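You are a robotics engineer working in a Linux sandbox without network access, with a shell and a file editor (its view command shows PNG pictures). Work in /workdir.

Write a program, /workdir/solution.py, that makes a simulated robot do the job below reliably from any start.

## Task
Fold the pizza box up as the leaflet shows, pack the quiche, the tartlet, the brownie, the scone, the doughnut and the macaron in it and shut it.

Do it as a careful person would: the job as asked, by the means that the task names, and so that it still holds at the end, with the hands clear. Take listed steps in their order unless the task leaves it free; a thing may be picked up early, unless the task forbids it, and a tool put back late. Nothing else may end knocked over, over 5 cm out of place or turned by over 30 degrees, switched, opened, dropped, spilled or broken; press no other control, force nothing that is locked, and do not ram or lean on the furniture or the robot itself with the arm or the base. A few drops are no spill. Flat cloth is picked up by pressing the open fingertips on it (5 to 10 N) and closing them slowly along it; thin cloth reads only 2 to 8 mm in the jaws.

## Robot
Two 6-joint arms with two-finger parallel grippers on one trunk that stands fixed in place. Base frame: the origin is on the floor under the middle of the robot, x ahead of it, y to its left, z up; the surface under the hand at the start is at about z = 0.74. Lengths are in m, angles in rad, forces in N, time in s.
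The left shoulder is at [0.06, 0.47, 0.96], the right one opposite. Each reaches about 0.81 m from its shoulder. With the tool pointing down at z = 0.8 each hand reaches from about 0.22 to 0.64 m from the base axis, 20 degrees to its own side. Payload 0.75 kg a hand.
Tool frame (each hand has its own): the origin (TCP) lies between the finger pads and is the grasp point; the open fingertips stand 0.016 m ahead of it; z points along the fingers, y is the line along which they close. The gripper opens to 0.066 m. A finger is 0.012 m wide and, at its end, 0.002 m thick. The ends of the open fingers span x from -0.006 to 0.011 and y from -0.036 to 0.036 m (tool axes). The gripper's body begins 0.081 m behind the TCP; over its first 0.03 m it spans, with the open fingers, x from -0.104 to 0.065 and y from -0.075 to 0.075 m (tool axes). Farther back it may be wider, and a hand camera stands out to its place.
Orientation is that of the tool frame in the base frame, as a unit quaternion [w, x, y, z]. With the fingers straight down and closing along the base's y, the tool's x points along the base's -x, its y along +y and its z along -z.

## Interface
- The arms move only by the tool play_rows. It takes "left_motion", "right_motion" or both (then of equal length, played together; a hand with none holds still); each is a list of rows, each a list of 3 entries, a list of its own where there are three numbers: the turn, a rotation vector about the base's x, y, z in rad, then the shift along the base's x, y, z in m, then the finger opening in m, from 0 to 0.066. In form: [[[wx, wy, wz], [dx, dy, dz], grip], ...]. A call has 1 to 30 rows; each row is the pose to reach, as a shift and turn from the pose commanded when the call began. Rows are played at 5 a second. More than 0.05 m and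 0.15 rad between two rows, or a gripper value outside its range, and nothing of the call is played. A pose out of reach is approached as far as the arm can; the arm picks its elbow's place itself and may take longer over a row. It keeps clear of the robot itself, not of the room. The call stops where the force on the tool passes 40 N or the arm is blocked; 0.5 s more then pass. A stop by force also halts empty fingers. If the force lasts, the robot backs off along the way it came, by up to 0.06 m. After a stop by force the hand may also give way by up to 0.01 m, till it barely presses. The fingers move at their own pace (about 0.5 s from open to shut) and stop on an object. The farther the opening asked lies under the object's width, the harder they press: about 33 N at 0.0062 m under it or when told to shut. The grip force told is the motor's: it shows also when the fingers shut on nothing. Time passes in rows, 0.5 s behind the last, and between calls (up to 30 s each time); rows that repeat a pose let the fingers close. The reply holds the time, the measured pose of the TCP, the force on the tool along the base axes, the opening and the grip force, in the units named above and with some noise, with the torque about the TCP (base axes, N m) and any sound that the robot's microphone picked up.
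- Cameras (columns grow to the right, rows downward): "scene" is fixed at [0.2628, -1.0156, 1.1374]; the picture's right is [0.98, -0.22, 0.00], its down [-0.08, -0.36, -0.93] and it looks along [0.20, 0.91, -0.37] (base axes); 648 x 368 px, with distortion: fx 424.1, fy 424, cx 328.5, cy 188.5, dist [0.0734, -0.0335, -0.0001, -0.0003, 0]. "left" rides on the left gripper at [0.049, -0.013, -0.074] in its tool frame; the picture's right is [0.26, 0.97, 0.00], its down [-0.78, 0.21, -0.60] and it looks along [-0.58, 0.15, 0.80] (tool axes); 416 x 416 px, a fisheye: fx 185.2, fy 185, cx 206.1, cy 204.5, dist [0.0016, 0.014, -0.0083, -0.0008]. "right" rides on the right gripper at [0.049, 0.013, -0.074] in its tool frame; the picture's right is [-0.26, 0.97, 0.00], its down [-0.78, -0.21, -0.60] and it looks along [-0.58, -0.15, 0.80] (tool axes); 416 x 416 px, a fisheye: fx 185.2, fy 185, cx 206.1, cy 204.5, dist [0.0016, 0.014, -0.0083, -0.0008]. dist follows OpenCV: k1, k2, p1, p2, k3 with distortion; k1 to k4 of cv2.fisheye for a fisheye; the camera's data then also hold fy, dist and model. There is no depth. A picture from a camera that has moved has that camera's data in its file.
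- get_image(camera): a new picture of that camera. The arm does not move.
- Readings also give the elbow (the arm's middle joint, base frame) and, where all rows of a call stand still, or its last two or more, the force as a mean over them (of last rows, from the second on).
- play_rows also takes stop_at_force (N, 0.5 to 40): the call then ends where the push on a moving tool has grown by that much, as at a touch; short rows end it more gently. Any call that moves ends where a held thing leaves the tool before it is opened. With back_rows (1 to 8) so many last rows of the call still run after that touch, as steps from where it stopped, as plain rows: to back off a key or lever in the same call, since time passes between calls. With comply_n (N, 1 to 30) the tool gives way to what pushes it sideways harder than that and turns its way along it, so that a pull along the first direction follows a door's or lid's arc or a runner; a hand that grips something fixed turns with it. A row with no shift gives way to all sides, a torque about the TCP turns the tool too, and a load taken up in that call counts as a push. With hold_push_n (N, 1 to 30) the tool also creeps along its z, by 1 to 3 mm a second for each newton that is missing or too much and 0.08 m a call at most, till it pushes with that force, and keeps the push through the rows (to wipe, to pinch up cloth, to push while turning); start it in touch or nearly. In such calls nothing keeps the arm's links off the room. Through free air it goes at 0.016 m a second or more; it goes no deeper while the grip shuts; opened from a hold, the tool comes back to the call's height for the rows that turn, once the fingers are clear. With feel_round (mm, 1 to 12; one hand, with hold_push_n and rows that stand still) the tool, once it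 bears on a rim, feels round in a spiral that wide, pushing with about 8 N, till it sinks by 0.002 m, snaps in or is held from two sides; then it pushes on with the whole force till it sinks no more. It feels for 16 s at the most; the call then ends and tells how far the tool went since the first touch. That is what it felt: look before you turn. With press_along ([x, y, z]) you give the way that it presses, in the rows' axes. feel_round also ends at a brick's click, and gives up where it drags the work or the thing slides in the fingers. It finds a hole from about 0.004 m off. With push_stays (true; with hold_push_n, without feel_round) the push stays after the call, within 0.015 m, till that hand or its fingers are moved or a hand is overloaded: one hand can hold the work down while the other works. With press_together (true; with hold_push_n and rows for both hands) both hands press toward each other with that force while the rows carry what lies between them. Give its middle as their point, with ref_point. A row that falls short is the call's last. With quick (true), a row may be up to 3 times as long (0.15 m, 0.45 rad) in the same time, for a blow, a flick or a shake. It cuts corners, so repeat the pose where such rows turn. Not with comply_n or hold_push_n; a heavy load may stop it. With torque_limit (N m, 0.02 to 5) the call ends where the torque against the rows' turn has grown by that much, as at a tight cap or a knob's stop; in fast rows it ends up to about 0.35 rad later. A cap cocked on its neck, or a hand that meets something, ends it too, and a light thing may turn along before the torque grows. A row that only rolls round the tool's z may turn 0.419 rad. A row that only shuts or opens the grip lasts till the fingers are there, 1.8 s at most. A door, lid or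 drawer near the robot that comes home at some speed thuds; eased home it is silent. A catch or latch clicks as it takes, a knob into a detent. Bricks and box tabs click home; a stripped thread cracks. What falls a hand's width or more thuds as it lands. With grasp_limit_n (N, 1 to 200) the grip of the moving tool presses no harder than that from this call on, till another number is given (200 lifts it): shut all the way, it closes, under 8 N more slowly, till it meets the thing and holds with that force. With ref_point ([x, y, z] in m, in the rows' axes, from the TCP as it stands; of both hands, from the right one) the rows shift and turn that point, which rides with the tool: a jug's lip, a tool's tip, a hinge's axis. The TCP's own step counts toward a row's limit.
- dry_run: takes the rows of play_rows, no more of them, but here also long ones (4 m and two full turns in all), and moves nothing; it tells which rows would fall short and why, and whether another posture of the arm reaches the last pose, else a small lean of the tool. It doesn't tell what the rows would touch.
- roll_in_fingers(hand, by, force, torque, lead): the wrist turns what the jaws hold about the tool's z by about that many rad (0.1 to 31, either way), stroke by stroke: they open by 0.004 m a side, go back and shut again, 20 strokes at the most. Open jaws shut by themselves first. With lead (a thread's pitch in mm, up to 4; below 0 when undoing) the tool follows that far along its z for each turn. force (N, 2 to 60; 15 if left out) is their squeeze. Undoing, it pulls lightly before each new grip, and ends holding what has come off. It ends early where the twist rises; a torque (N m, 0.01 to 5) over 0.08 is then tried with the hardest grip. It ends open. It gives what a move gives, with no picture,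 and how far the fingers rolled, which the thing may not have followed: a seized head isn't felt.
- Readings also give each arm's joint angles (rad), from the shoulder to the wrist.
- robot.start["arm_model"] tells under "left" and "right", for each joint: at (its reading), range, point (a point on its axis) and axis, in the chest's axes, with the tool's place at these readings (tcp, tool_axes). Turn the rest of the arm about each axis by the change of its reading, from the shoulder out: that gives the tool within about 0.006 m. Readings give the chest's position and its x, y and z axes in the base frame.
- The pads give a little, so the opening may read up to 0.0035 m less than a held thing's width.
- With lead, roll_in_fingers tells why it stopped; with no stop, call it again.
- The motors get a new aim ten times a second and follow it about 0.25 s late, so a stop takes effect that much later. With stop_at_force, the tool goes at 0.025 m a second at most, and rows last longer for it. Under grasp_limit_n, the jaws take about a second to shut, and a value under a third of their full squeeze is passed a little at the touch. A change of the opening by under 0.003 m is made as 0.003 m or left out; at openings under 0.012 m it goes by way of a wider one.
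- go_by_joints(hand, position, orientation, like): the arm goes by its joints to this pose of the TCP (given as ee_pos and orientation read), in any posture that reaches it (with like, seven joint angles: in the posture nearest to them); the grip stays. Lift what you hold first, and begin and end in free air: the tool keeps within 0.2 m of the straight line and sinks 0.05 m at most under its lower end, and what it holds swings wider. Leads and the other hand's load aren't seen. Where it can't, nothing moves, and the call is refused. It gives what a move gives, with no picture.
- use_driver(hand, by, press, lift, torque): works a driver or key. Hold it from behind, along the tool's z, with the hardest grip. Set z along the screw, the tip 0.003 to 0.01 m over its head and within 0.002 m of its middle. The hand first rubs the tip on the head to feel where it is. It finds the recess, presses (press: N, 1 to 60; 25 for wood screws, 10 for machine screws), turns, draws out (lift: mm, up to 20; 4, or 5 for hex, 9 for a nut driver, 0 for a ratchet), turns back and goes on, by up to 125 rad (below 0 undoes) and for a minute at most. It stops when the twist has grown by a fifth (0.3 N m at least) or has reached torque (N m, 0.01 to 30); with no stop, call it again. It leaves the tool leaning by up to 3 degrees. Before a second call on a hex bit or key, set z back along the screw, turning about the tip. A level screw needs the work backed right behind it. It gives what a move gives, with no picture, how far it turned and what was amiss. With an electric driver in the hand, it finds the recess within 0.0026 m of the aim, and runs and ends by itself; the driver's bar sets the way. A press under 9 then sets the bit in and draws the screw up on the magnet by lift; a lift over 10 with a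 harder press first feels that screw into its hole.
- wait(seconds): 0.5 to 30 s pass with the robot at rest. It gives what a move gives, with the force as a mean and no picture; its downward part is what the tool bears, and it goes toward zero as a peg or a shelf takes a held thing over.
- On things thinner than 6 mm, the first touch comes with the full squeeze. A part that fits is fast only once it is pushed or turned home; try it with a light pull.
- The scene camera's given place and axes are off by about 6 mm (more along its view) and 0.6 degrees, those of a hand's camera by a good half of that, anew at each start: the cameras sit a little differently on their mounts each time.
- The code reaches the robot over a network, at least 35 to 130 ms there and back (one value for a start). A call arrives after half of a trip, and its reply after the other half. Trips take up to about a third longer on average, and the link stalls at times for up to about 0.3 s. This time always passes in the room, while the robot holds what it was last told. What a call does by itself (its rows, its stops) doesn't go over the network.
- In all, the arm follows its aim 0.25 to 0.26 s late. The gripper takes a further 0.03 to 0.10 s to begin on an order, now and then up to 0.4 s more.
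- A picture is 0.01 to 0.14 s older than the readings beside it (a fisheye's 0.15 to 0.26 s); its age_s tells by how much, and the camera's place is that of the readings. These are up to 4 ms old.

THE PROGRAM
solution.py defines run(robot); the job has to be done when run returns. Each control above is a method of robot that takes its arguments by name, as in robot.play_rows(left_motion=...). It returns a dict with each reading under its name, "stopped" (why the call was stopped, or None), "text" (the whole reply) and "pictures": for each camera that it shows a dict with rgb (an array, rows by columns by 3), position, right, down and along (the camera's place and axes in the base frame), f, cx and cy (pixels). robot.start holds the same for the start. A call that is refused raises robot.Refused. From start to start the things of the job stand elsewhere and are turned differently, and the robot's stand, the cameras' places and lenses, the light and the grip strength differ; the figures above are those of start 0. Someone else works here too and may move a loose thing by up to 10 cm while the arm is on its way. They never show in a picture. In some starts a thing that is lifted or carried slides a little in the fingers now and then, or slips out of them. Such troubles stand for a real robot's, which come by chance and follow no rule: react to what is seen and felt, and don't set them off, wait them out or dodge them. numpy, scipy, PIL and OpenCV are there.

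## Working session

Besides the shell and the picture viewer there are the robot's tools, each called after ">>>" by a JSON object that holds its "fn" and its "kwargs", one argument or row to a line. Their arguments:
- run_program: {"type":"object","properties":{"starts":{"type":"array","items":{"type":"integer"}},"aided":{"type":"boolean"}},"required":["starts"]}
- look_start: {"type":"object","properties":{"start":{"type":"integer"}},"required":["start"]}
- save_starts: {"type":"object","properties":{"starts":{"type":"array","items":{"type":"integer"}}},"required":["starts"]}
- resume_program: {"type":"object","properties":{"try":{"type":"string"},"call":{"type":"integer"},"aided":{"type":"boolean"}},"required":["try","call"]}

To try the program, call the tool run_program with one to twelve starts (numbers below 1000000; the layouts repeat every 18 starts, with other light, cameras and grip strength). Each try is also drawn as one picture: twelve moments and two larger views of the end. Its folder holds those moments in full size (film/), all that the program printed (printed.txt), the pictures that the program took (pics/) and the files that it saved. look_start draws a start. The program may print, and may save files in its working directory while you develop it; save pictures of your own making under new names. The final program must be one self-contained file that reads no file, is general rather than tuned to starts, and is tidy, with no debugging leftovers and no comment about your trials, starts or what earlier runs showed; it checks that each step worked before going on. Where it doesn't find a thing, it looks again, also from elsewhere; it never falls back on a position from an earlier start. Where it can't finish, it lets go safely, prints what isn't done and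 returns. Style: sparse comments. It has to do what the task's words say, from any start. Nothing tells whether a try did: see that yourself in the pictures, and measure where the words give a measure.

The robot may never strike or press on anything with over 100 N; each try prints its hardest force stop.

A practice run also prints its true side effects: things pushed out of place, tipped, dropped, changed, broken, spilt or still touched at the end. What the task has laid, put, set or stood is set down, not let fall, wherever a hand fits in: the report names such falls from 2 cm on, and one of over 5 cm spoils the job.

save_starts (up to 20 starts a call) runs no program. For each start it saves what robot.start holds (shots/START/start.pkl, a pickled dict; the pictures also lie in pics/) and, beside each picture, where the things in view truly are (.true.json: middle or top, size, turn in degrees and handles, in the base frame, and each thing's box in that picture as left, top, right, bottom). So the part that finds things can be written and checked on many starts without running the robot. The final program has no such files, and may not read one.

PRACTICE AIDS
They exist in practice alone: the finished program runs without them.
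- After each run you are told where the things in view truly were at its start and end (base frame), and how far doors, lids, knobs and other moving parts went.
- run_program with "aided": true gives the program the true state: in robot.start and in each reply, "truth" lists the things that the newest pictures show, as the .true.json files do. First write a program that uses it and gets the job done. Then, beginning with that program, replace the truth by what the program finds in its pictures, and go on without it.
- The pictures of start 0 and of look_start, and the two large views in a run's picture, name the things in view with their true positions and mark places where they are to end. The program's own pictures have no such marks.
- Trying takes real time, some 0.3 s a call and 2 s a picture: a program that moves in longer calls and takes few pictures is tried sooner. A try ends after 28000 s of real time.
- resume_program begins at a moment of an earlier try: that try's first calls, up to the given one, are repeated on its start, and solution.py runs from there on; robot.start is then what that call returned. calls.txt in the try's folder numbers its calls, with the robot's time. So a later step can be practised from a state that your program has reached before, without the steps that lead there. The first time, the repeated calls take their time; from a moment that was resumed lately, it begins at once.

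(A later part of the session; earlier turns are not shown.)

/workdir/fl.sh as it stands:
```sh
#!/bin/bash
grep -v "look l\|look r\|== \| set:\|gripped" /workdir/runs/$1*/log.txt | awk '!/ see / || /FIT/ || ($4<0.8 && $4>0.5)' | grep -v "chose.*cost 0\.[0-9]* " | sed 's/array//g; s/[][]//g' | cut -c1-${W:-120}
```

```bash
cd /workdir && sed -i "s/^FLIP, DROPS = .*/FLIP, DROPS = (), 2/" src/x14.py && for s in 110 115 118 112 120; do grep -m1 -B8 "see quiche" runs/127_start$s/log.txt | grep -o "^[0-9]* " | tail -4 | tr '\n' ' '; echo; done;  ./mk.py x14 127_start117@638
```

```text
597  598  601  606  
600  601  604  609  
717  718  721  726  
629  630  633  638  
687  688  691  696  
/workdir/runs/127_start117 638 ['clock']
```

>>> {"fn": "resume_program", "kwargs": {
  "try": "127_start117",
  "call": 638,
  "aided": true
}}

```text
start 117: the program ran to its end; ended at 1533 s after 429 calls; force stops 0; side effects: bake brownie broken; picture: runs/135_start117/film.png
truly, at the start (base frame, m): pizza box middle [0.45, -0.125, 0.741], turned -176.0 degrees; quiche middle [0.624, 0.323, 0.759], turned 153.0 degrees; pizza box inside top [0.45, -0.126, 0.743], turned -176.0 degrees; tartlet middle [0.551, 0.361, 0.759], turned 153.0 degrees; brownie middle [0.586, 0.25, 0.76], turned 153.0 degrees; scone middle [0.513, 0.288, 0.763], turned 153.0 degrees; doughnut middle [0.548, 0.177, 0.761], turned 153.0 degrees; macaron middle [0.476, 0.215, 0.761], turned 153.0 degrees; pizza box right front ear middle [0.319, -0.006, 0.741], turned to -0.0 degrees (shut 90.0, open 0.0); pizza box right side middle [0.328, -0.133, 0.741], turned to 0.0 degrees (shut 90.0, open 0.0); pizza box front wall middle [0.44, 0.002, 0.741], turned to -0.0 degrees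 (shut 90.0, open 0.0); pizza box wall top middle [0.438, 0.03, 0.741], turned to -0.0 degrees (shut 90.0, open 0.0); pizza box inner wall middle [0.436, 0.058, 0.741], turned to 0.0 degrees (shut 90.0, open 0.0); pizza box right back ear middle [0.338, -0.259, 0.741], turned to 0.0 degrees (shut 90.0, open 0.0); pizza box back wall middle [0.459, -0.251, 0.741], turned to -0.0 degrees (shut 90.0, open 0.0); pizza box left front ear middle [0.562, 0.011, 0.741], turned to -0.0 degrees (shut 90.0, open 0.0)
truly, at the end (base frame, m): pizza box middle [0.366, -0.06, 0.741], turned 178.0 degrees; quiche middle [0.4, -0.126, 0.752], turned 118.0 degrees; pizza box inside top [0.365, -0.061, 0.743], turned 178.0 degrees; tartlet middle [0.325, -0.118, 0.752], turned 36.0 degrees; brownie middle [0.4, -0.067, 0.751], turned 89.0 degrees; scone middle [0.329, -0.065, 0.756], turned 43.0 degrees; doughnut middle [0.404, -0.015, 0.754], turned 31.0 degrees; macaron middle [0.328, -0.008, 0.754], turned 91.0 degrees; pizza box wall top middle [0.369, 0.039, 0.792], turned to 89.4 degrees (shut 90.0, open 0.0); pizza box right front ear middle [0.301, 0.041, 0.767], turned to 89.6 degrees (shut 90.0, open 0.0); pizza box inner wall middle [0.369, 0.035, 0.767], turned to 89.8 degrees (shut 90.0, open 0.0); pizza box front wall middle [0.369, 0.042, 0.767], turned to 89.4 degrees (shut 90.0, open 0.0); pizza box right side middle [0.269, -0.056, 0.767], turned to 89.2 degrees (shut 90.0, open 0.0); pizza box right lid wing middle [0.266, -0.299, 0.797], turned to 92.0 degrees (shut 90.0, open 0.0); pizza box lid flap middle [0.354, -0.403, 0.82], turned to 57.8 degrees (shut 90.0, open 0.0); pizza box lid middle [0.357, -0.303, 0.777], turned to 0.1 degrees (shut 90.0, open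 0.0)
truly, parts that move: pizza box right front ear turns from 90 (shut) to 0 (open) degrees: -0 at the start, -0 to 89.6 on the way, 89.6 at the end; pizza box right side turns from 90 (shut) to 0 (open) degrees: 0 at the start, 0 to 89.2 on the way, 89.2 at the end; pizza box front wall turns from 90 (shut) to 0 (open) degrees: -0 at the start, -0 to 89.4 on the way, 89.4 at the end; pizza box wall top turns from 90 (shut) to 0 (open) degrees: -0 at the start, -0 to 89.4 on the way, 89.4 at the end; pizza box inner wall turns from 90 (shut) to 0 (open) degrees: 0 at the start, 0 to 89.8 on the way, 89.8 at the end; pizza box right back ear turns from 90 (shut) to 0 (open) degrees: 0 at the start, 0 to 88.7 on the way, 88.7 at the end; pizza box back wall turns from 90 (shut) to 0 (open) degrees: -0 at the start, -0 to 14.2 on the way, 14.1 at the end; pizza box left front ear turns from 90 (shut) to 0 (open) degrees: -0 at the start, -0 to -0 on the way, -0 at the end
1067 calls, cpu 82
END brownie (array([ 36., -14.,  10.]), 0)
END scone (array([-35., -13.,  15.]), 0)
END doughnut (array([38., 39., 13.]), 0)
END macaron (array([-38.,  44.,  13.]), 0)
```

```bash
cd /workdir && ./fl.sh 135 | sed 's/ see / /'
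```

```text
  chose left 0.15 0.75 cost 1.07 strain 0.69
packing the quiche: it has moved
  chose left 0.15 0.75 cost 1.05 strain 0.68
DROP quiche 10/25 ((547., 224., 770.), 'tilt', 30, 'box', (173., 280.,  29.))
packing the quiche: it has slipped from the fingers
672 quiche 0.76 (544,234,750) e(-3,10) z770 tilt30
  chose left 0.15 0.75 cost 1.07 strain 0.70
  chose left -1.05 0.68 cost 1.13 strain 0.00
DROP quiche 12/21 ((489.,  99., 749.), 'tilt', 0, 'box', (118., 155.,   8.))
packing the quiche: it has slipped from the fingers
698 quiche 0.69 (487,109,740) e(-2,10) z749 tilt0
  chose left 0.15 0.75 cost 1.07 strain 0.69
701 quiche 0.70 (486,106,740) e(-3,7) z749 tilt0
703 quiche 0.69 (486,104,740) e(-3,5) z749 tilt0
RESULT packing the quiche True
DROP tartlet 7/27 ((548., 349., 759.), 'tilt', 0, 'box', (167., 406.,  18.))
packing the tartlet: it has slipped from the fingers
DROP tartlet 6/27 ((548., 349., 759.), 'tilt', 0, 'box', (170., 406.,  18.))
packing the tartlet: it has slipped from the fingers
761 tartlet 0.45 (543,359,750) e(-5,10) z759 tilt0 FIT z760 tilt1 to-19
764 tartlet 0.44 (544,358,750) e(-4,9) z759 tilt0 FIT z760 tilt1 to-24
766 tartlet 0.42 (545,358,750) e(-3,9) z759 tilt0 FIT z760 tilt1 to-31
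RESULT packing the tartlet True
DROP brownie 8/21 ((562., 208., 758.), 'tilt', 0, 'box', (189., 264.,  17.))
packing the brownie: it has slipped from the fingers
801 brownie 0.70 (556,217,750) e(-6,9) z758 tilt0
804 brownie 0.63 (558,213,750) e(-4,5) z758 tilt0
806 brownie 0.62 (558,213,750) e(-4,5) z758 tilt0
DROP brownie 20/32 ((484.,  59., 748.), 'tilt', 0, 'box', (116., 113.,   7.))
packing the brownie: it has slipped from the fingers
829 brownie 0.56 (481,65,740) e(-3,6) z748 tilt0
834 brownie 0.63 (481,65,740) e(-3,6) z748 tilt0
RESULT packing the brownie True
DROP scone 6/22 ((514., 286., 763.), 'tilt', 0, 'box', (138., 341.,  22.))
packing the scone: it has slipped from the fingers
869 scone 0.83 (510,296,750) e(-4,10) z763 tilt0 FIT z763 tilt1 to129
872 scone 0.82 (509,295,750) e(-5,9) z763 tilt0 FIT z763 tilt1 to124
874 scone 0.80 (508,294,750) e(-6,8) z763 tilt0 FIT z763 tilt1 to122
DROP scone 7/25 ((515., 277., 763.), 'tilt', 0, 'box', (140., 332.,  22.))
packing the scone: it has slipped from the fingers
899 scone 0.76 (510,285,750) e(-5,8) z763 tilt0
RESULT packing the scone True
DROP doughnut 13/17 ((463.,  98., 751.), 'tilt', 180, 'box', ( 93., 151.,  10.))
packing the doughnut: it has slipped from the fingers
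944 doughnut 0.59 (460,105,741) e(-3,7) z751 tilt180 FIT z752 tilt172 to143
950 doughnut 0.64 (459,106,740) e(-4,8) z751 tilt180 FIT z751 tilt178 to163
953 doughnut 0.62 (460,106,740) e(-3,8) z751 tilt180 FIT z751 tilt178 to161
955 doughnut 0.59 (460,105,740) e(-3,7) z751 tilt180 FIT z751 tilt178 to153
RIGHTED doughnut ((434., 318., 751.), 'tilt', 0, 'box', ( 57., 372.,  10.))
DROP doughnut 23/29 ((412.,  75., 751.), 'tilt', 0, 'box', ( 43., 128.,  10.))
packing the doughnut: it has slipped from the fingers
1006 doughnut 0.88 (412,82,740) e(-0,7) z751 tilt0 FIT z751 tilt1 to102
1009 doughnut 0.88 (409,81,740) e(-3,6) z751 tilt0 FIT z751 tilt1 to101
1011 doughnut 0.86 (409,82,740) e(-3,7) z751 tilt0 FIT z751 tilt1 to97
RESULT packing the doughnut True
DROP macaron 13/17 ((382.,  75., 751.), 'tilt', 0, 'box', ( 16., 127.,  10.))
packing the macaron: it has slipped from the fingers
1049 macaron 0.38 (379,78,741) e(-3,3) z751 tilt0 FIT z752 tilt8 to120
1052 macaron 0.45 (378,79,741) e(-4,4) z751 tilt0 FIT z752 tilt8 to117
1054 macaron 0.43 (382,80,741) e(-0,5) z751 tilt0 FIT z752 tilt8 to113
RESULT packing the macaron True
END quiche (( 37., -73.,  11.), 0)
END tartlet ((-38., -66.,  11.), 0)
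END brownie (( 36., -14.,  10.), 0)
END scone ((-35., -13.,  15.), 0)
END doughnut ((38., 39., 13.), 0)
END macaron ((-38.,  44.,  13.), 0)
```

```bash
cd /workdir && ls && cat src/food.py && cat src/pack.py
```

```text
__pycache__
an1.py
an10.py
an11.py
an12.py
an2.py
an3.py
an4.py
an5.py
an6.py
an7.py
an8.py
an9.py
chk.py
chk2.py
core.py
deck.pkl
dv.py
ed.py
fin.py
fit0.pkl
fit0.py
fit1.pkl
fit1.py
fl.sh
geo.py
kin.py
lay.py
lg.sh
lib.py
lib2.py
map1.py
mk.py
ops
ov.py
p1.py
pics
rec.py
rep.py
replay.py
runs
score.py
shots
sm.sh
sol_110.py
sol_125.py
sol_130.py
solution.py
src
st.sh
start0
t1.py
t10.py
t11.py
t12.py
t13.py
t14.py
t15.py
t16.py
t17.py
t18.py
t19.py
t2.py
t20.py
t21.py
t22.py
t23.py
t24.py
t25.py
t26.py
t27.py
t28.py
t29.py
t3.py
t30.py
t31.py
t32.py
t33.py
t34.py
t35.py
t36.py
t37.py
t38.py
t39.py
t4.py
t40.py
t41.py
t42.py
t43.py
t44.py
t45.py
t46.py
t47.py
t48.py
t49.py
t5.py
t50.py
t51.py
t52.py
t53.py
t54.py
t55.py
t56.py
t57.py
t58.py
t59.py
t6.py
t60.py
t7.py
t8.py
t9.py
v
wl.sh


BOARD = np.array([(.08, -.125), (.08, .125), (-.08, .125), (-.08, -.125)])
BOARD_TOP = TABLE + 0.01
# Hues as (log red/green, log green/blue).
HUES = {'grey': [(0, 0)], 'wood': [(.13, .2), (.2, .28), (.27, .35), (.16, .1)], 'cream': [(.1, .33), (.18, .4), (.26, .46)],
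        'crust': [(.33, .55), (.42, .47), (.45, .62)], 'yellow': [(.25, .8), (.24, .68)], 'dark': [(.39, .18), (.3, .08)],
        'pink': [(.45, -.17), (.25, -.1)], 'green': [(-.22, .55)]}
# Radius, height and roundness.
PASTRIES = {'quiche': (.025, .019, .1), 'tartlet': (.025, .019, .1), 'brownie': (.023, .021, .1),
            'scone': (.023, .026, .3), 'doughnut': (.026, .022, .6), 'macaron': (.022, .022, .45)}
# The hues of the top's middle, its rim, the shoulder, the waist and the underside.
LOOKS = {'quiche': 'yellow/yellow crust/crust/crust/crust', 'tartlet': 'dark pink/yellow crust/crust/crust/crust',
         'brownie': 'dark/dark/dark/dark/dark', 'scone': 'crust/crust yellow/cream/cream/cream',
         'doughnut': 'pink dark/pink/pink dark/dark crust/crust', 'macaron': 'green/green/green/grey cream/green'}
LIES = [np.eye(3), rx(np.pi)] + [rz(a) @ rx(np.pi / 2) for a in np.arange(8) * np.pi / 4]
RING = np.array([rz(a) @ EX for a in np.linspace(0, 2 * np.pi, 25)])


def find_board(world, views):
    """The board's pose, from the wood that is not the box."""
    clues = []
    for view in views:
        C, box = world.camera(view), np.zeros(GROUND.shape[:2], np.uint8)
        for shape in world.shadows(C[:3, 3], BOARD_TOP, world.get('box')[2]):
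            cv2.fillConvexPoly(box, np.round((shape - GROUND[0, 0]) / CELL).astype(np.int32), 1)
        free = cv2.dilate(box, np.ones((5, 5))) == 0
        clues.append((brownness(view, C, BOARD_TOP) * free, lambda turn: [BOARD @ rz(turn)[:2, :2].T]))
    x, y, turn = match(clues, np.arange(0, np.pi, 0.04), (0.5, 0.25), 0.28)
    return frame(rz(turn), (x, y, BOARD_TOP))


def hue_gaps(rgb):
    """How far each pixel is from each of the hues."""
    red, green = -np.diff(np.log(rgb + 6)).transpose(2, 0, 1)
    return np.array([np.min([np.hypot(1.4 * (red - a), green - b) for a, b in shades], 0) for shades in HUES.values()])


def among(names):
    return np.array([hue in names for hue in HUES])


def find_pastry(view, C, name, near, span, taken=()):
    """How sure, where and how turned an upright pastry is seen within `span` of `near`, away from the places `taken`."""
    (radius, height, _), (middle, rim, *_), cell = PASTRIES[name], LOOKS[name].split('/'), 0.0015
    steps = np.arange(-span - 0.04, span + 0.04, cell)
    grid = np.stack(np.meshgrid(steps, steps), -1) + near[:2]
    rgb, seen = lay(view, C, view.rgb, grid, near[2] + 0.88 * height)
    nearest = hue_gaps(rgb).argmin(0)
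    for point in taken:
        nearest[np.linalg.norm(grid - point[:2], axis=2) < 0.027] = 0
    x, y = np.meshgrid(*[np.arange(-27, 28) * cell] * 2)
    foot = (C[:2, 3] - near[:2]) * height / max(0.03, C[2, 3] - near[2])

    def share(names, kernel):
        where = among(names)[nearest] & seen
        met, shown = [cv2.filter2D(k.astype(np.float32), -1, kernel / kernel.sum(), borderType=cv2.BORDER_CONSTANT)
                      for k in (where, seen)]
        return met.clip(0) / shown.clip(0.7)

    def size(turn, down=0.0):
        a, b = np.tensordot(rz(-turn)[:2, :2], [x - down * foot[0], y - down * foot[1]], 1)
        return np.maximum(np.abs(a) / 0.023, np.abs(b) / 0.02) if name == 'brownie' else np.hypot(a, b) / radius

    def around(turn, low, high):
        return (np.min([size(turn, k) for k in (0, 0.3, 0.6, 0.9)], 0) > low) & (size(turn) < high)

    r, whole = np.hypot(x, y) / radius, middle + ' ' + rim
    score = np.sqrt((1.5 * share(middle, r < 0.55)).clip(0, 1) * share(rim, (r > 0.6) & (r < 0.95)))
    score -= 0.7 * share(whole, around(0, 1.25, 1.6))
    k = np.unravel_index(score.argmax(), score.shape)
    best = (-np.inf,)
    for turn in np.arange(0, np.pi, 0.06) if name == 'brownie' else [0.0]:
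        fits = cv2.GaussianBlur(share(whole, size(turn) < 1) - 0.5 * share(whole, around(turn, 1, 1.3)), (0, 0), 1.2)
        fits[np.linalg.norm(grid - grid[k], axis=2) > 0.012] = -1
        best = max(best, (fits.max(), *grid.reshape(-1, 2)[fits.argmax()], turn))
    return score[k], vec(*best[1:3], near[2]), rz(best[3])


def surface(name):
    """Patches of a pastry's surface: their middles, their areas as outward vectors, and the parts that they belong to."""
    radius, height, roundness = PASTRIES[name]
    ring = RING * (1, 0.87, 0) / np.abs(RING).max(1, keepdims=True) if name == 'brownie' else RING
    r = vec(0, .3, .55, .73, .88, 1)
    z = 1 - roundness * r**4
    r, z = np.r_[r, 1, 1, r[::-1]], np.r_[z, z[-1] / 3, -z[-1] / 3, -z[::-1]]
    P = radius * r[:, None, None] * ring + height / 2 * z[:, None, None] * EZ
    a, b, c, d = [k.reshape(-1, 3) for k in (P[:-1, :-1], P[1:, :-1], P[1:, 1:], P[:-1, 1:])]
    return (a + b + c + d) / 4, np.cross(c - a, d - b) / 2, np.repeat(range(5), [48, 72, 24, 24, 144])


def rise(name, R):
    """How much higher a pastry's middle is when it is turned so than when it lies flat."""
    return -(surface(name)[0] @ R[..., 2, :].T).min(0) - PASTRIES[name][1] / 2


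def likeness(view, C, name, others):
    """How much each pixel looks like each part of a pastry, from -1 to 1; 0 where that can't be told."""
    gaps, told = hue_gaps(view.rgb), (view.robot == 0) * np.clip(view.bright / 15 - 0.5, 0, 1)
    for other, (point, R) in others.items():
        outline = view.project(C, apply(frame(R, point + PASTRIES[other][1] / 2 * EZ), 1.15 * surface(other)[0]))
        there = cv2.fillConvexPoly(np.zeros_like(view.robot), cv2.convexHull(outline.astype(np.int32)), 1)
        told[(there > 0) & among(LOOKS[other])[gaps.argmin(0)]] = 0
    parts = [np.clip((gaps[~own].min(0) - gaps[own].min(0)) / 0.04, -1, 1) * told for own in map(among, LOOKS[name].split('/'))]
    return cv2.GaussianBlur(np.dstack(parts).astype(np.float32), (0, 0), 1.5)


def fit_pastry(name, sights, near, span, floor, others, lie=None):
    """How sure, where and how turned a pastry is seen in the `sights` that lies anyhow within `span` of `near`.

    If its `lie` is given, it keeps that lean and its height.
    """
    (points, areas, part), (radius, height, _), chance = surface(name), PASTRIES[name], np.random.default_rng(0)
    looks, free = [likeness(view, C, name, others) for view, C in sights], lie is None

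    def rate(places, turns, every=1):
        """For places (x, y, gap to the floor) and turns: the score, the share that fits, and the point."""
        level = floor(places)
        feet = np.c_[places[:, :2], level + np.abs(places[:, 2]) + rise(name, turns) if free else places[:, 2]]
        P, A = [k[::every] @ turns.transpose(0, 2, 1) for k in (points, every * areas)]
        P, halo = [k + (feet + height / 2 * EZ)[:, None] for k in (P, 0.042 * RING[2::2])]
        met = whole = 0
        for (view, C), look in zip(sights, looks):
            fits, beside = [sample(look, view.project(C, k.reshape(-1, 3)).reshape(len(k), -1, 2)) for k in (P, halo)]
            to, reach = C[:3, 3] - P, C[:3, 3] - np.c_[places[:, :2], level + 0.02]
            shown = (A * to).sum(2).clip(0) / np.linalg.norm(to, axis=2)**3 * (reach**2).sum(1, keepdims=True)
            fits = fits[:, range(P.shape[1]), part[::every]] - beside.max(2).clip(0).mean(1, keepdims=True)**2
            met, whole = met + (shown * fits).sum(1), whole + shown.sum(1)
        up, aside = turns[:, 2, 2], np.hypot(*turns[:, 2, :2].T)
        odd = 6 * np.abs(places[:, 2]) + 0.03 * (1 - up) + 0.1 * np.abs(up * aside)
        return met / (len(sights) * np.pi * radius**2) - odd, met / whole, feet

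    lies, steps = LIES if free else [lie], np.arange(-span, span + 0.004, 0.008)
    grid = np.array(list(product(near[0] + steps, near[1] + steps, [0 if free else near[2]])))
    rough, found = [rate(grid, R[None], 5)[0] for R in lies], []
    for k in np.argsort([-scores.max() for scores in rough])[:6]:
        place, R = grid[rough[k].argmax()], lies[k]
        for spread in np.geomspace(1, 0.1, 10):
            places = place + spread * chance.normal(0, (0.007, 0.007, 0.005 * free), (150, 3))
            turns = rotv(spread * chance.normal(0, (0.35 * free, 0.35 * free, 0.1 + 0.4 * free), (150, 3))) @ R
            best = np.argsort(-rate(places, turns)[0])[:12]
            place, R = places[best].mean(0), Rot.from_matrix(turns[best]).mean().as_matrix()
        either_way = name in ('brownie', 'macaron') and R[2, 2] < 0
        found.append([k[0] for k in rate(place[None], R[None])] + [R @ rx(np.pi * either_way)])
    return max(found, key=lambda k: k[0])[1:]


PACKING = 0.357, 0.372, -0.055, 0.12
PLACES = {name: vec(u, v) for name, (v, u) in zip(PASTRIES, product((-0.058, -0.005, 0.049), (0.036, -0.036)))}
CARRY = TABLE + 0.073
TILTS, STEEP = np.arange(0, 0.76, 0.075), 0.79


def grasp(point, heading, tilt):
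    """The tool round a pastry that stands at `point`, with its fingers pointing down and toward `heading`."""
    out = rz(heading) @ EX
    R = aim(out * np.sin(tilt) - EZ * np.cos(tilt), -out)
    return held(R, point + 0.0115 * EZ, vec(0.003, 0, 0.011))


def carried(T, point):
    return raised(T, CARRY - point[2])


def bearing(point):
    return np.arctan2(*(point - SHOULDER['left'])[1::-1])


class Packer(Worker):
    """Finding the pastries and setting them in the box with the left hand."""

    def floor(self, points):
        heights = np.full(len(points), TABLE)
        for T, shape, z in ((self.board, BOARD, BOARD_TOP), (self.world.box, PANELS['base'][3], TABLE + CARD)):
            heights[beyond(apply(inv(T), points), shape) < 0] = z
        return heights

    def under(self, point):
        return vec(*point[:2], *self.floor([point]))

    def sight(self, view, name, near, span):
        """Note where a pastry stands, if this picture shows it upright within `span` of `near`."""
        self.food.pop(name, None)
        for span in (span, 0.0):
            score, near, R = find_pastry(view, self.world.camera(view), name, self.under(near), span,
                                         [point for point, _ in self.food.values()])
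        spotted(self, name, (score, near, R))  #dev
        if score > 0.7:
            self.food[name] = near, R
        return name in self.food

    def fit(self, views, name, near, span, lie=None):
        self.food.pop(name, None)
        return fit_pastry(name, [(view, self.world.camera(view)) for view in views], near, span, self.floor, self.food, lie)

    def note(self, name, fitted):
        """Note how a pastry lies, if the fit is good enough."""
        spotted(self, name, fitted)  #dev
        if fitted[0] > 0.25:
            self.food[name] = fitted[1:]
        return name in self.food

    def find_food(self):
        """Look at the board, the box and the table round them, till all pastries are found."""
        board, box, looks = self.board[:3, 3], self.world.box[:3, 3], []
        last = {name: self.food.pop(name)[0] for name in list(self.food) if name not in self.placed}
        names = sorted((name for name in PASTRIES if name not in self.placed), key=lambda name: name not in last)
        self.park('right')
        for point in [board, box, (board + box) / 2] + [board + 0.13 * rz(a) @ EX for a in (0, 1.57, 3.14)]:
            for _, T in self.vantages(['left'], point, 0.21, 0.2)[:1]:
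                self.travel('left', T, OPEN)
                view = self.calibrate(self.picture('left'))
                looks.append((view, point))
                if point is board:
                    self.board = find_board(self.world, [view])
                if point is box:
                    self.study(view)
                names = [name for name in names if not (name in last and self.sight(view, name, last[name], 0.02))]
                names = [name for name in names if not self.sight(view, name, point, 0.12)]
                self.obstruct()
            if not names:
                return
        self.fallen.update(names)
        for name in names:
            self.note(name, max((self.fit([view], name, point, 0.12) for view, point in looks), key=lambda k: k[0]))

    def inspect(self, name):
        """Look down on a pastry from two sides, to see how it lies."""
        def path(hand, heading, tilt):
            return [raised(grasp(point, heading, tilt), 0.075) @ frame(p=(-0.02, y, 0)) for y in (-0.04, 0.04)]

        point, views = self.food[name][0], []
        how = self.choose(product(['left'], [bearing(point)], TILTS), path, lambda hand, heading, tilt: 2 * tilt)
        for T in path(*how):
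            self.travel('left', T, OPEN)
            views.append(self.calibrate(self.picture('left')))
        self.note(name, self.fit(views, name, point, 0.03))

    def in_box(self, name):
        return apply(inv(self.world.box), self.food[name][0])[:2]

    def packed(self, name):
        if name not in self.food:
            self.find_food()
        if name in self.food and name in self.fallen:
            self.inspect(name)
        if name not in self.food:
            raise Trouble('it is not found')
        self.obstruct()
        spot = self.in_box(name)
        if name not in self.fallen and np.linalg.norm(spot - self.place_for(name)) < 0.015 and np.abs(spot).max() < 0.07:
            self.placed[name] = vec(*spot, CARD / 2)
        return name in self.placed

    def place_for(self, name):
        """The pastry's place in the box, or the nearest that is free."""
        places = np.array(list(product(np.linspace(-0.036, 0.036, 13), np.linspace(-0.062, 0.052, 39))))
        costs = np.linalg.norm(places - PLACES[name], axis=1)
        for other in set(self.food) - {name}:
            apart = np.linalg.norm((places - self.in_box(other)) * (0.85, 1), axis=1)
            costs += 20 * (PASTRIES[name][0] + PASTRIES[other][0] + 0.003 - apart).clip(0)
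        return places[costs.argmin()]

    def taking(self, name, hand, heading, tilt):
        point, R = self.food[name]
        x, y, _ = R[:, np.abs(R[2, :2]).argmin()]
        T = grasp(point, heading + wrap(4 * (np.arctan2(y, x) - heading)) / 4 * (name == 'brownie'), tilt)
        return [carried(T, point), raised(T, 0.025), T]

    def choose_grip(self, name, amiss):
        """A grip across a pastry, and its slant: the tool's tilt at which the pastry will be upright, rated by `amiss`."""
        def top(*how):
            x, y, z = self.food[name][1][:, 2] @ self.taking(name, *how)[2][:3, :3]
            return np.arctan2(-x, -z), y

        def bias(hand, heading, tilt):
            slant, askew = top(hand, heading, tilt)
            return 0.3 * abs(heading - out) + 0.5 * max(0, -tilt) + 8 * askew**2 + amiss(slant)

        out = bearing(self.food[name][0])
        options = product(['left'], out + np.arange(-2.1, 2.11, 0.3), np.r_[TILTS, -TILTS[2::2]])
        how = self.choose(options, partial(self.taking, name), bias, tips=0)
        return how, top(*how)[0]

    @contextmanager
    def holding(self, name, how):
        """Grip a pastry and tell the way up with it; it is put back if what follows goes wrong."""
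        self.travel('left', self.taking(name, *how)[0], OPEN)
        for within in (0.025, 0.006):
            (point, R), view = self.food[name], self.calibrate(self.picture('left'))
            fallen = name in self.fallen
            seen = self.note(name, self.fit([view], name, point, 0.008, R)) if fallen else self.sight(view, name, point, 0.0)
            if not seen or np.linalg.norm(self.food[name][0] - point) > within:
                raise Trouble('it has moved')
            above, _, T = self.taking(name, *how)
            self.move('left', above)
        del self.food[name]
        self.fallen.add(name)
        self.move('left', T, step=0.015, exact=0.002)
        self.play('left', [T] * 9, 0.0, grasp_limit_n=3.5)
        tell(self, 'gripped', 'left')  #dev
        try:
            yield line(T, above, 0.012)
        except Trouble:
            for _ in range(3):
                with suppress(Trouble):
                    if self.arm['left'].grip == 0:
                        self.lower(above, T)
                        self.let_go()
            raise

    def pack(self, name):
        def place():
            return apply(self.world.box, (*self.place_for(name), CARD / 2))

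        def setting(hand, spin, tilt):
            T = grasp(place(), self.world.get('box')[2] - np.pi / 2 + spin, tilt)
            return [carried(T, place()), raised(T, 0.025), raised(T, 0.001)]

        self.put(*PACKING)
        self.park('right')
        self.obstruct(name)
        if self.food[name][1][2, 2] < 0.7:
            return self.right(name)
        to = self.choose(product(['left'], (0, 0.15, 0.3), TILTS), setting,
                         lambda hand, spin, tilt: spin + 0.3 * tilt, width=2 * PASTRIES[name][0] + 0.009, tips=0)
        how, slant = self.choose_grip(name, lambda slant: 8 * (slant - to[2])**2)
        with self.holding(name, how) as lift:
            self.carry(lift + line(lift[-1], setting(*to)[0], 0.025))
            self.look('left')
            above, _, T = setting(*to)
            self.lower(above, raised(T, max(0, rise(name, ry(slant - to[2])))))
            self.let_go()
        self.fallen.remove(name)
        view = self.picture('left')
        self.study(view)
        self.sight(view, name, place(), 0.03) or self.note(name, self.fit([view], name, place(), 0.008, np.eye(3)))

    def right(self, name):
        """Turn a pastry that has fallen over back, on a free spot and by a quarter turn at a time."""
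        def at(hand, spot, heading, tilt, lean, up=0.0):
            return raised(grasp(spot, heading, tilt), rise(name, ry(lean)) + up + 0.001)

        def path(*where):
            swing = [at(*where, k * STEEP, 0) for k in (1, -1) if over]
            return [raised(self.taking(name, *how)[0], 0.015), at(*where, tilt, lean, 0.075), at(*where, tilt, lean)] + swing

        arm, over = self.arm['left'], self.food[name][1][2, 2] < -0.65
        how, slant = self.choose_grip(name, lambda slant: 2 * max(0, abs(wrap(slant - np.pi * over)) - STEEP))
        tilt = np.clip(wrap(slant - np.pi * over), -STEEP, STEEP)
        lean, spots = slant - tilt, [self.under((x, y, 0)) for x in np.arange(0.35, 0.6, 0.04) for y in np.arange(0.07, 0.38, 0.05)]
        spots = [spot for spot in spots if abs(beyond(apply(inv(self.board), [spot]), BOARD)[0]) > 0.03 and
                 all(np.linalg.norm(spot - point) > 0.065 for other, (point, _) in self.food.items() if other != name)]
        options = [('left', spot, bearing(spot) + a) for spot in spots for a in (-2.1, -1.55, -1, 0, 1, 1.55, 2.1)]
        where = self.choose(options, path, lambda hand, spot, heading: 3 * abs(spot[0] - 0.43), width=0.058, tips=1)
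        start, above, T, *_ = path(*where)
        with self.holding(name, how) as lift:
            self.carry(lift + line(start, above, 0.025))
            self.lower(above, T)
        for lean, upright in ((np.pi, np.pi / 2), (np.pi / 2, 0)) if over else ():
            self.play('left', [arm.goal] * 3, arm.width + 0.007)
            self.play('left', [at(*where, t, lean) for t in np.linspace(tilt, STEEP, 16)], free=True)
            self.move('left', at(*where, STEEP, lean, -0.001), exact=0.002)
            self.play('left', [arm.goal] * 7, 0.0, grasp_limit_n=3.5)
            tilt = -STEEP
            self.carry([at(*where, t, np.pi / 2, 0.007) for t in (STEEP, *np.linspace(STEEP, tilt, 17))])
            self.move('left', at(*where, tilt, upright), step=0.006, exact=0.002)
        self.let_go()
        self.food[name] = where[1], np.eye(3)

    def carry(self, poses):
        if self.arm['left'].width > 0.03:
            self.play('left', poses, free=True, carrying=True)
        if self.arm['left'].width <= 0.03:
            raise Trouble('it has slipped from the fingers')

    def lower(self, above, T):
        here = self.arm['left'].goal
        self.carry(through([here, raised(here, above[2, 3] - here[2, 3]), above], 0.02))
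        self.carry(line(above, T, 0.012) + [T])
        tell(self, 'set', 'left')  #dev

    def let_go(self):
        arm = self.arm['left']
        self.play('left', [arm.goal] * 4 + line(arm.goal, raised(arm.goal, 0.09), 0.015), arm.width + 0.009, free=True)
```

```bash
cd /workdir && cat src/x14.py && cat fin.py && cat chk2.py && cat fl.sh && cat sm.sh
```

```text
def lies(B, name):
    B.picture('left')
    t = truth(B.robot.log[-1][2]).get(name)
    return t and (np.round(np.array(t['centre']) * 1e3), 'tilt', t['tilt'], 'box', np.round(apply(inv(B.world.box), np.array(t['centre'])) * 1e3))


class Dropper(Job):
    def pack(self, name):
        self.now = name
        if name in FLIP and name not in self.drops:
            self.drops[name] = 9 * (not DROPS)
            self.put(*PACKING)
            self.obstruct(name)
            self.food[name] = self.food[name][0], self.food[name][1] @ rx(np.pi)
            keep, self.righting = self.sight, True
            self.right(name)
            del self.food[name]
            print('FLIPPED', name, lies(self, name))
            return
        self.righting = self.food[name][1][2, 2] < 0.7
        super().pack(name)
        if self.righting:
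            print('RIGHTED', name, lies(self, name))

    def carry(self, poses):
        arm = self.arm['left']
        far = np.linalg.norm(poses[-1][:2, 3] - poses[0][:2, 3]) > 0.12
        if far and not self.righting and self.now and self.drops.get(self.now, 0) < DROPS and arm.width > 0.03:
            name, self.now = self.now, None
            self.drops[name] = self.drops.get(name, 0) + 1
            # drop where it meets something
            def near(T):
                p = apply(T, TIP)
                v = apply(inv(self.world.box), p)[1]
                return min([abs(v - 0.092)] + [abs(np.linalg.norm((p - q)[:2]) - 0.02) for q, _ in self.food.values()])
            ks = [k for k in range(5, len(poses) - 1) if near(poses[k + 1]) < 0.016] or range(3, len(poses))
            k = self.rng.choice(ks)
            self.play('left', poses[:k + 2], [0] * k + [arm.width + 0.012] * len(poses[k:k + 2]), free=True)
            self.play('left', [arm.goal] * 8, 0.0)
            print('DROP', name, f'{k}/{len(poses)}', lies(self, name))
            raise Trouble('it has slipped from the fingers')
        super().carry(poses)


def job(robot):
    B = begin(robot, Dropper)
    B.drops, B.rng = {}, np.random.default_rng()
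    for what, done, action, tries in B.steps():
        if what.startswith('packing'):
            print('RESULT', what, B.attempt(what, done, action, 8))
    B.park('right')
    B.travel('left', B.vantages(['left'], B.world.box[:3, 3], 0.21, 0.2)[0][1], OPEN)
    B.picture('left')
    for name in PASTRIES:
        t = truth(B.robot.log[-1][2]).get(name)
        print('END', name, t and (np.round(apply(inv(B.world.box), np.array(t['centre'])) * 1e3), t['tilt']))


FLIP, DROPS = (), 2
#!/usr/bin/env python3
import py_compile,re
src=''.join(open(f'/workdir/src/{n}.py').read() for n in ['base','model','track','food','arm','work','fold','pack','job','run'])
src=''.join(l for l in src.splitlines(True) if not l.rstrip().endswith('#dev'))
open('/workdir/solution.py','w').write(src)
py_compile.compile('/workdir/solution.py',doraise=True)
print(len(src.splitlines()),'lines')
import ast,re,collections
src=open('/workdir/solution.py').read()
t=ast.parse(src)
loads=collections.Counter()
for n in ast.walk(t):
    if isinstance(n,ast.Name) and isinstance(n.ctx,ast.Load): loads[n.id]+=1
    if isinstance(n,ast.Attribute) and isinstance(n.ctx,ast.Load): loads['.'+n.attr]+=1
for n in t.body:
    if isinstance(n,(ast.FunctionDef,ast.ClassDef)) and not loads[n.name] and n.name!='run': print('unused',n.name)
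    if isinstance(n,ast.Assign):
        for m in ast.walk(n.targets[0]):
            if isinstance(m,ast.Name) and not loads[m.id]: print('unused const',m.id)
    if isinstance(n,ast.ClassDef):
        for f in n.body:
            if isinstance(f,ast.FunctionDef) and not loads['.'+f.name] and f.name!='__init__': print('unused method',f.name)
for n in ast.walk(t):
    if isinstance(n,ast.Attribute) and isinstance(n.ctx,ast.Store) and not loads['.'+n.attr]: print('unused attr',n.attr)
    if isinstance(n,ast.FunctionDef):
        L={m.id for m in ast.walk(n) if isinstance(m,ast.Name) and isinstance(m.ctx,ast.Load)}
        S={m.id for m in ast.walk(n) if isinstance(m,ast.Name) and isinstance(m.ctx,ast.Store)}
        for a in n.args.args:
            if a.arg not in L and a.arg not in('self','_'): print('unused arg',n.name,a.arg,n.lineno)
        for s in S-L-{'_'}: print('unused local',n.name,s,n.lineno)
names=collections.Counter(n.name for n in t.body if isinstance(n,(ast.FunctionDef,ast.ClassDef)))
print([k for k,v in names.items() if v>1])
#!/bin/bash
grep -v "look l\|look r\|== \| set:\|gripped" /workdir/runs/$1*/log.txt | awk '!/ see / || /FIT/ || ($4<0.8 && $4>0.5)' | grep -v "chose.*cost 0\.[0-9]* " | sed 's/array//g; s/[][]//g' | cut -c1-${W:-120}
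#!/bin/bash
# summary of steps
for d in runs/$1*; do echo "## $d"; awk '/ == /{n=$0; sub(/^[0-9]+ == ([a-z]+ing the )?/,"",n); sub(/:.*/,"",n); if(n!=l){if(l!="")printf "%s x%d @%d; ",l,c,f; l=n;c=0;f=$1} c++} END{printf "%s x%d @%d\n",l,c,f}' $d/log.txt; grep -v '^[0-9 ]' $d/log.txt | grep -v '^travel\|^refused' | cut -c1-110 | sort | uniq -c | head -${2:-12}; grep -c '^  stop' $d/log.txt; done
```

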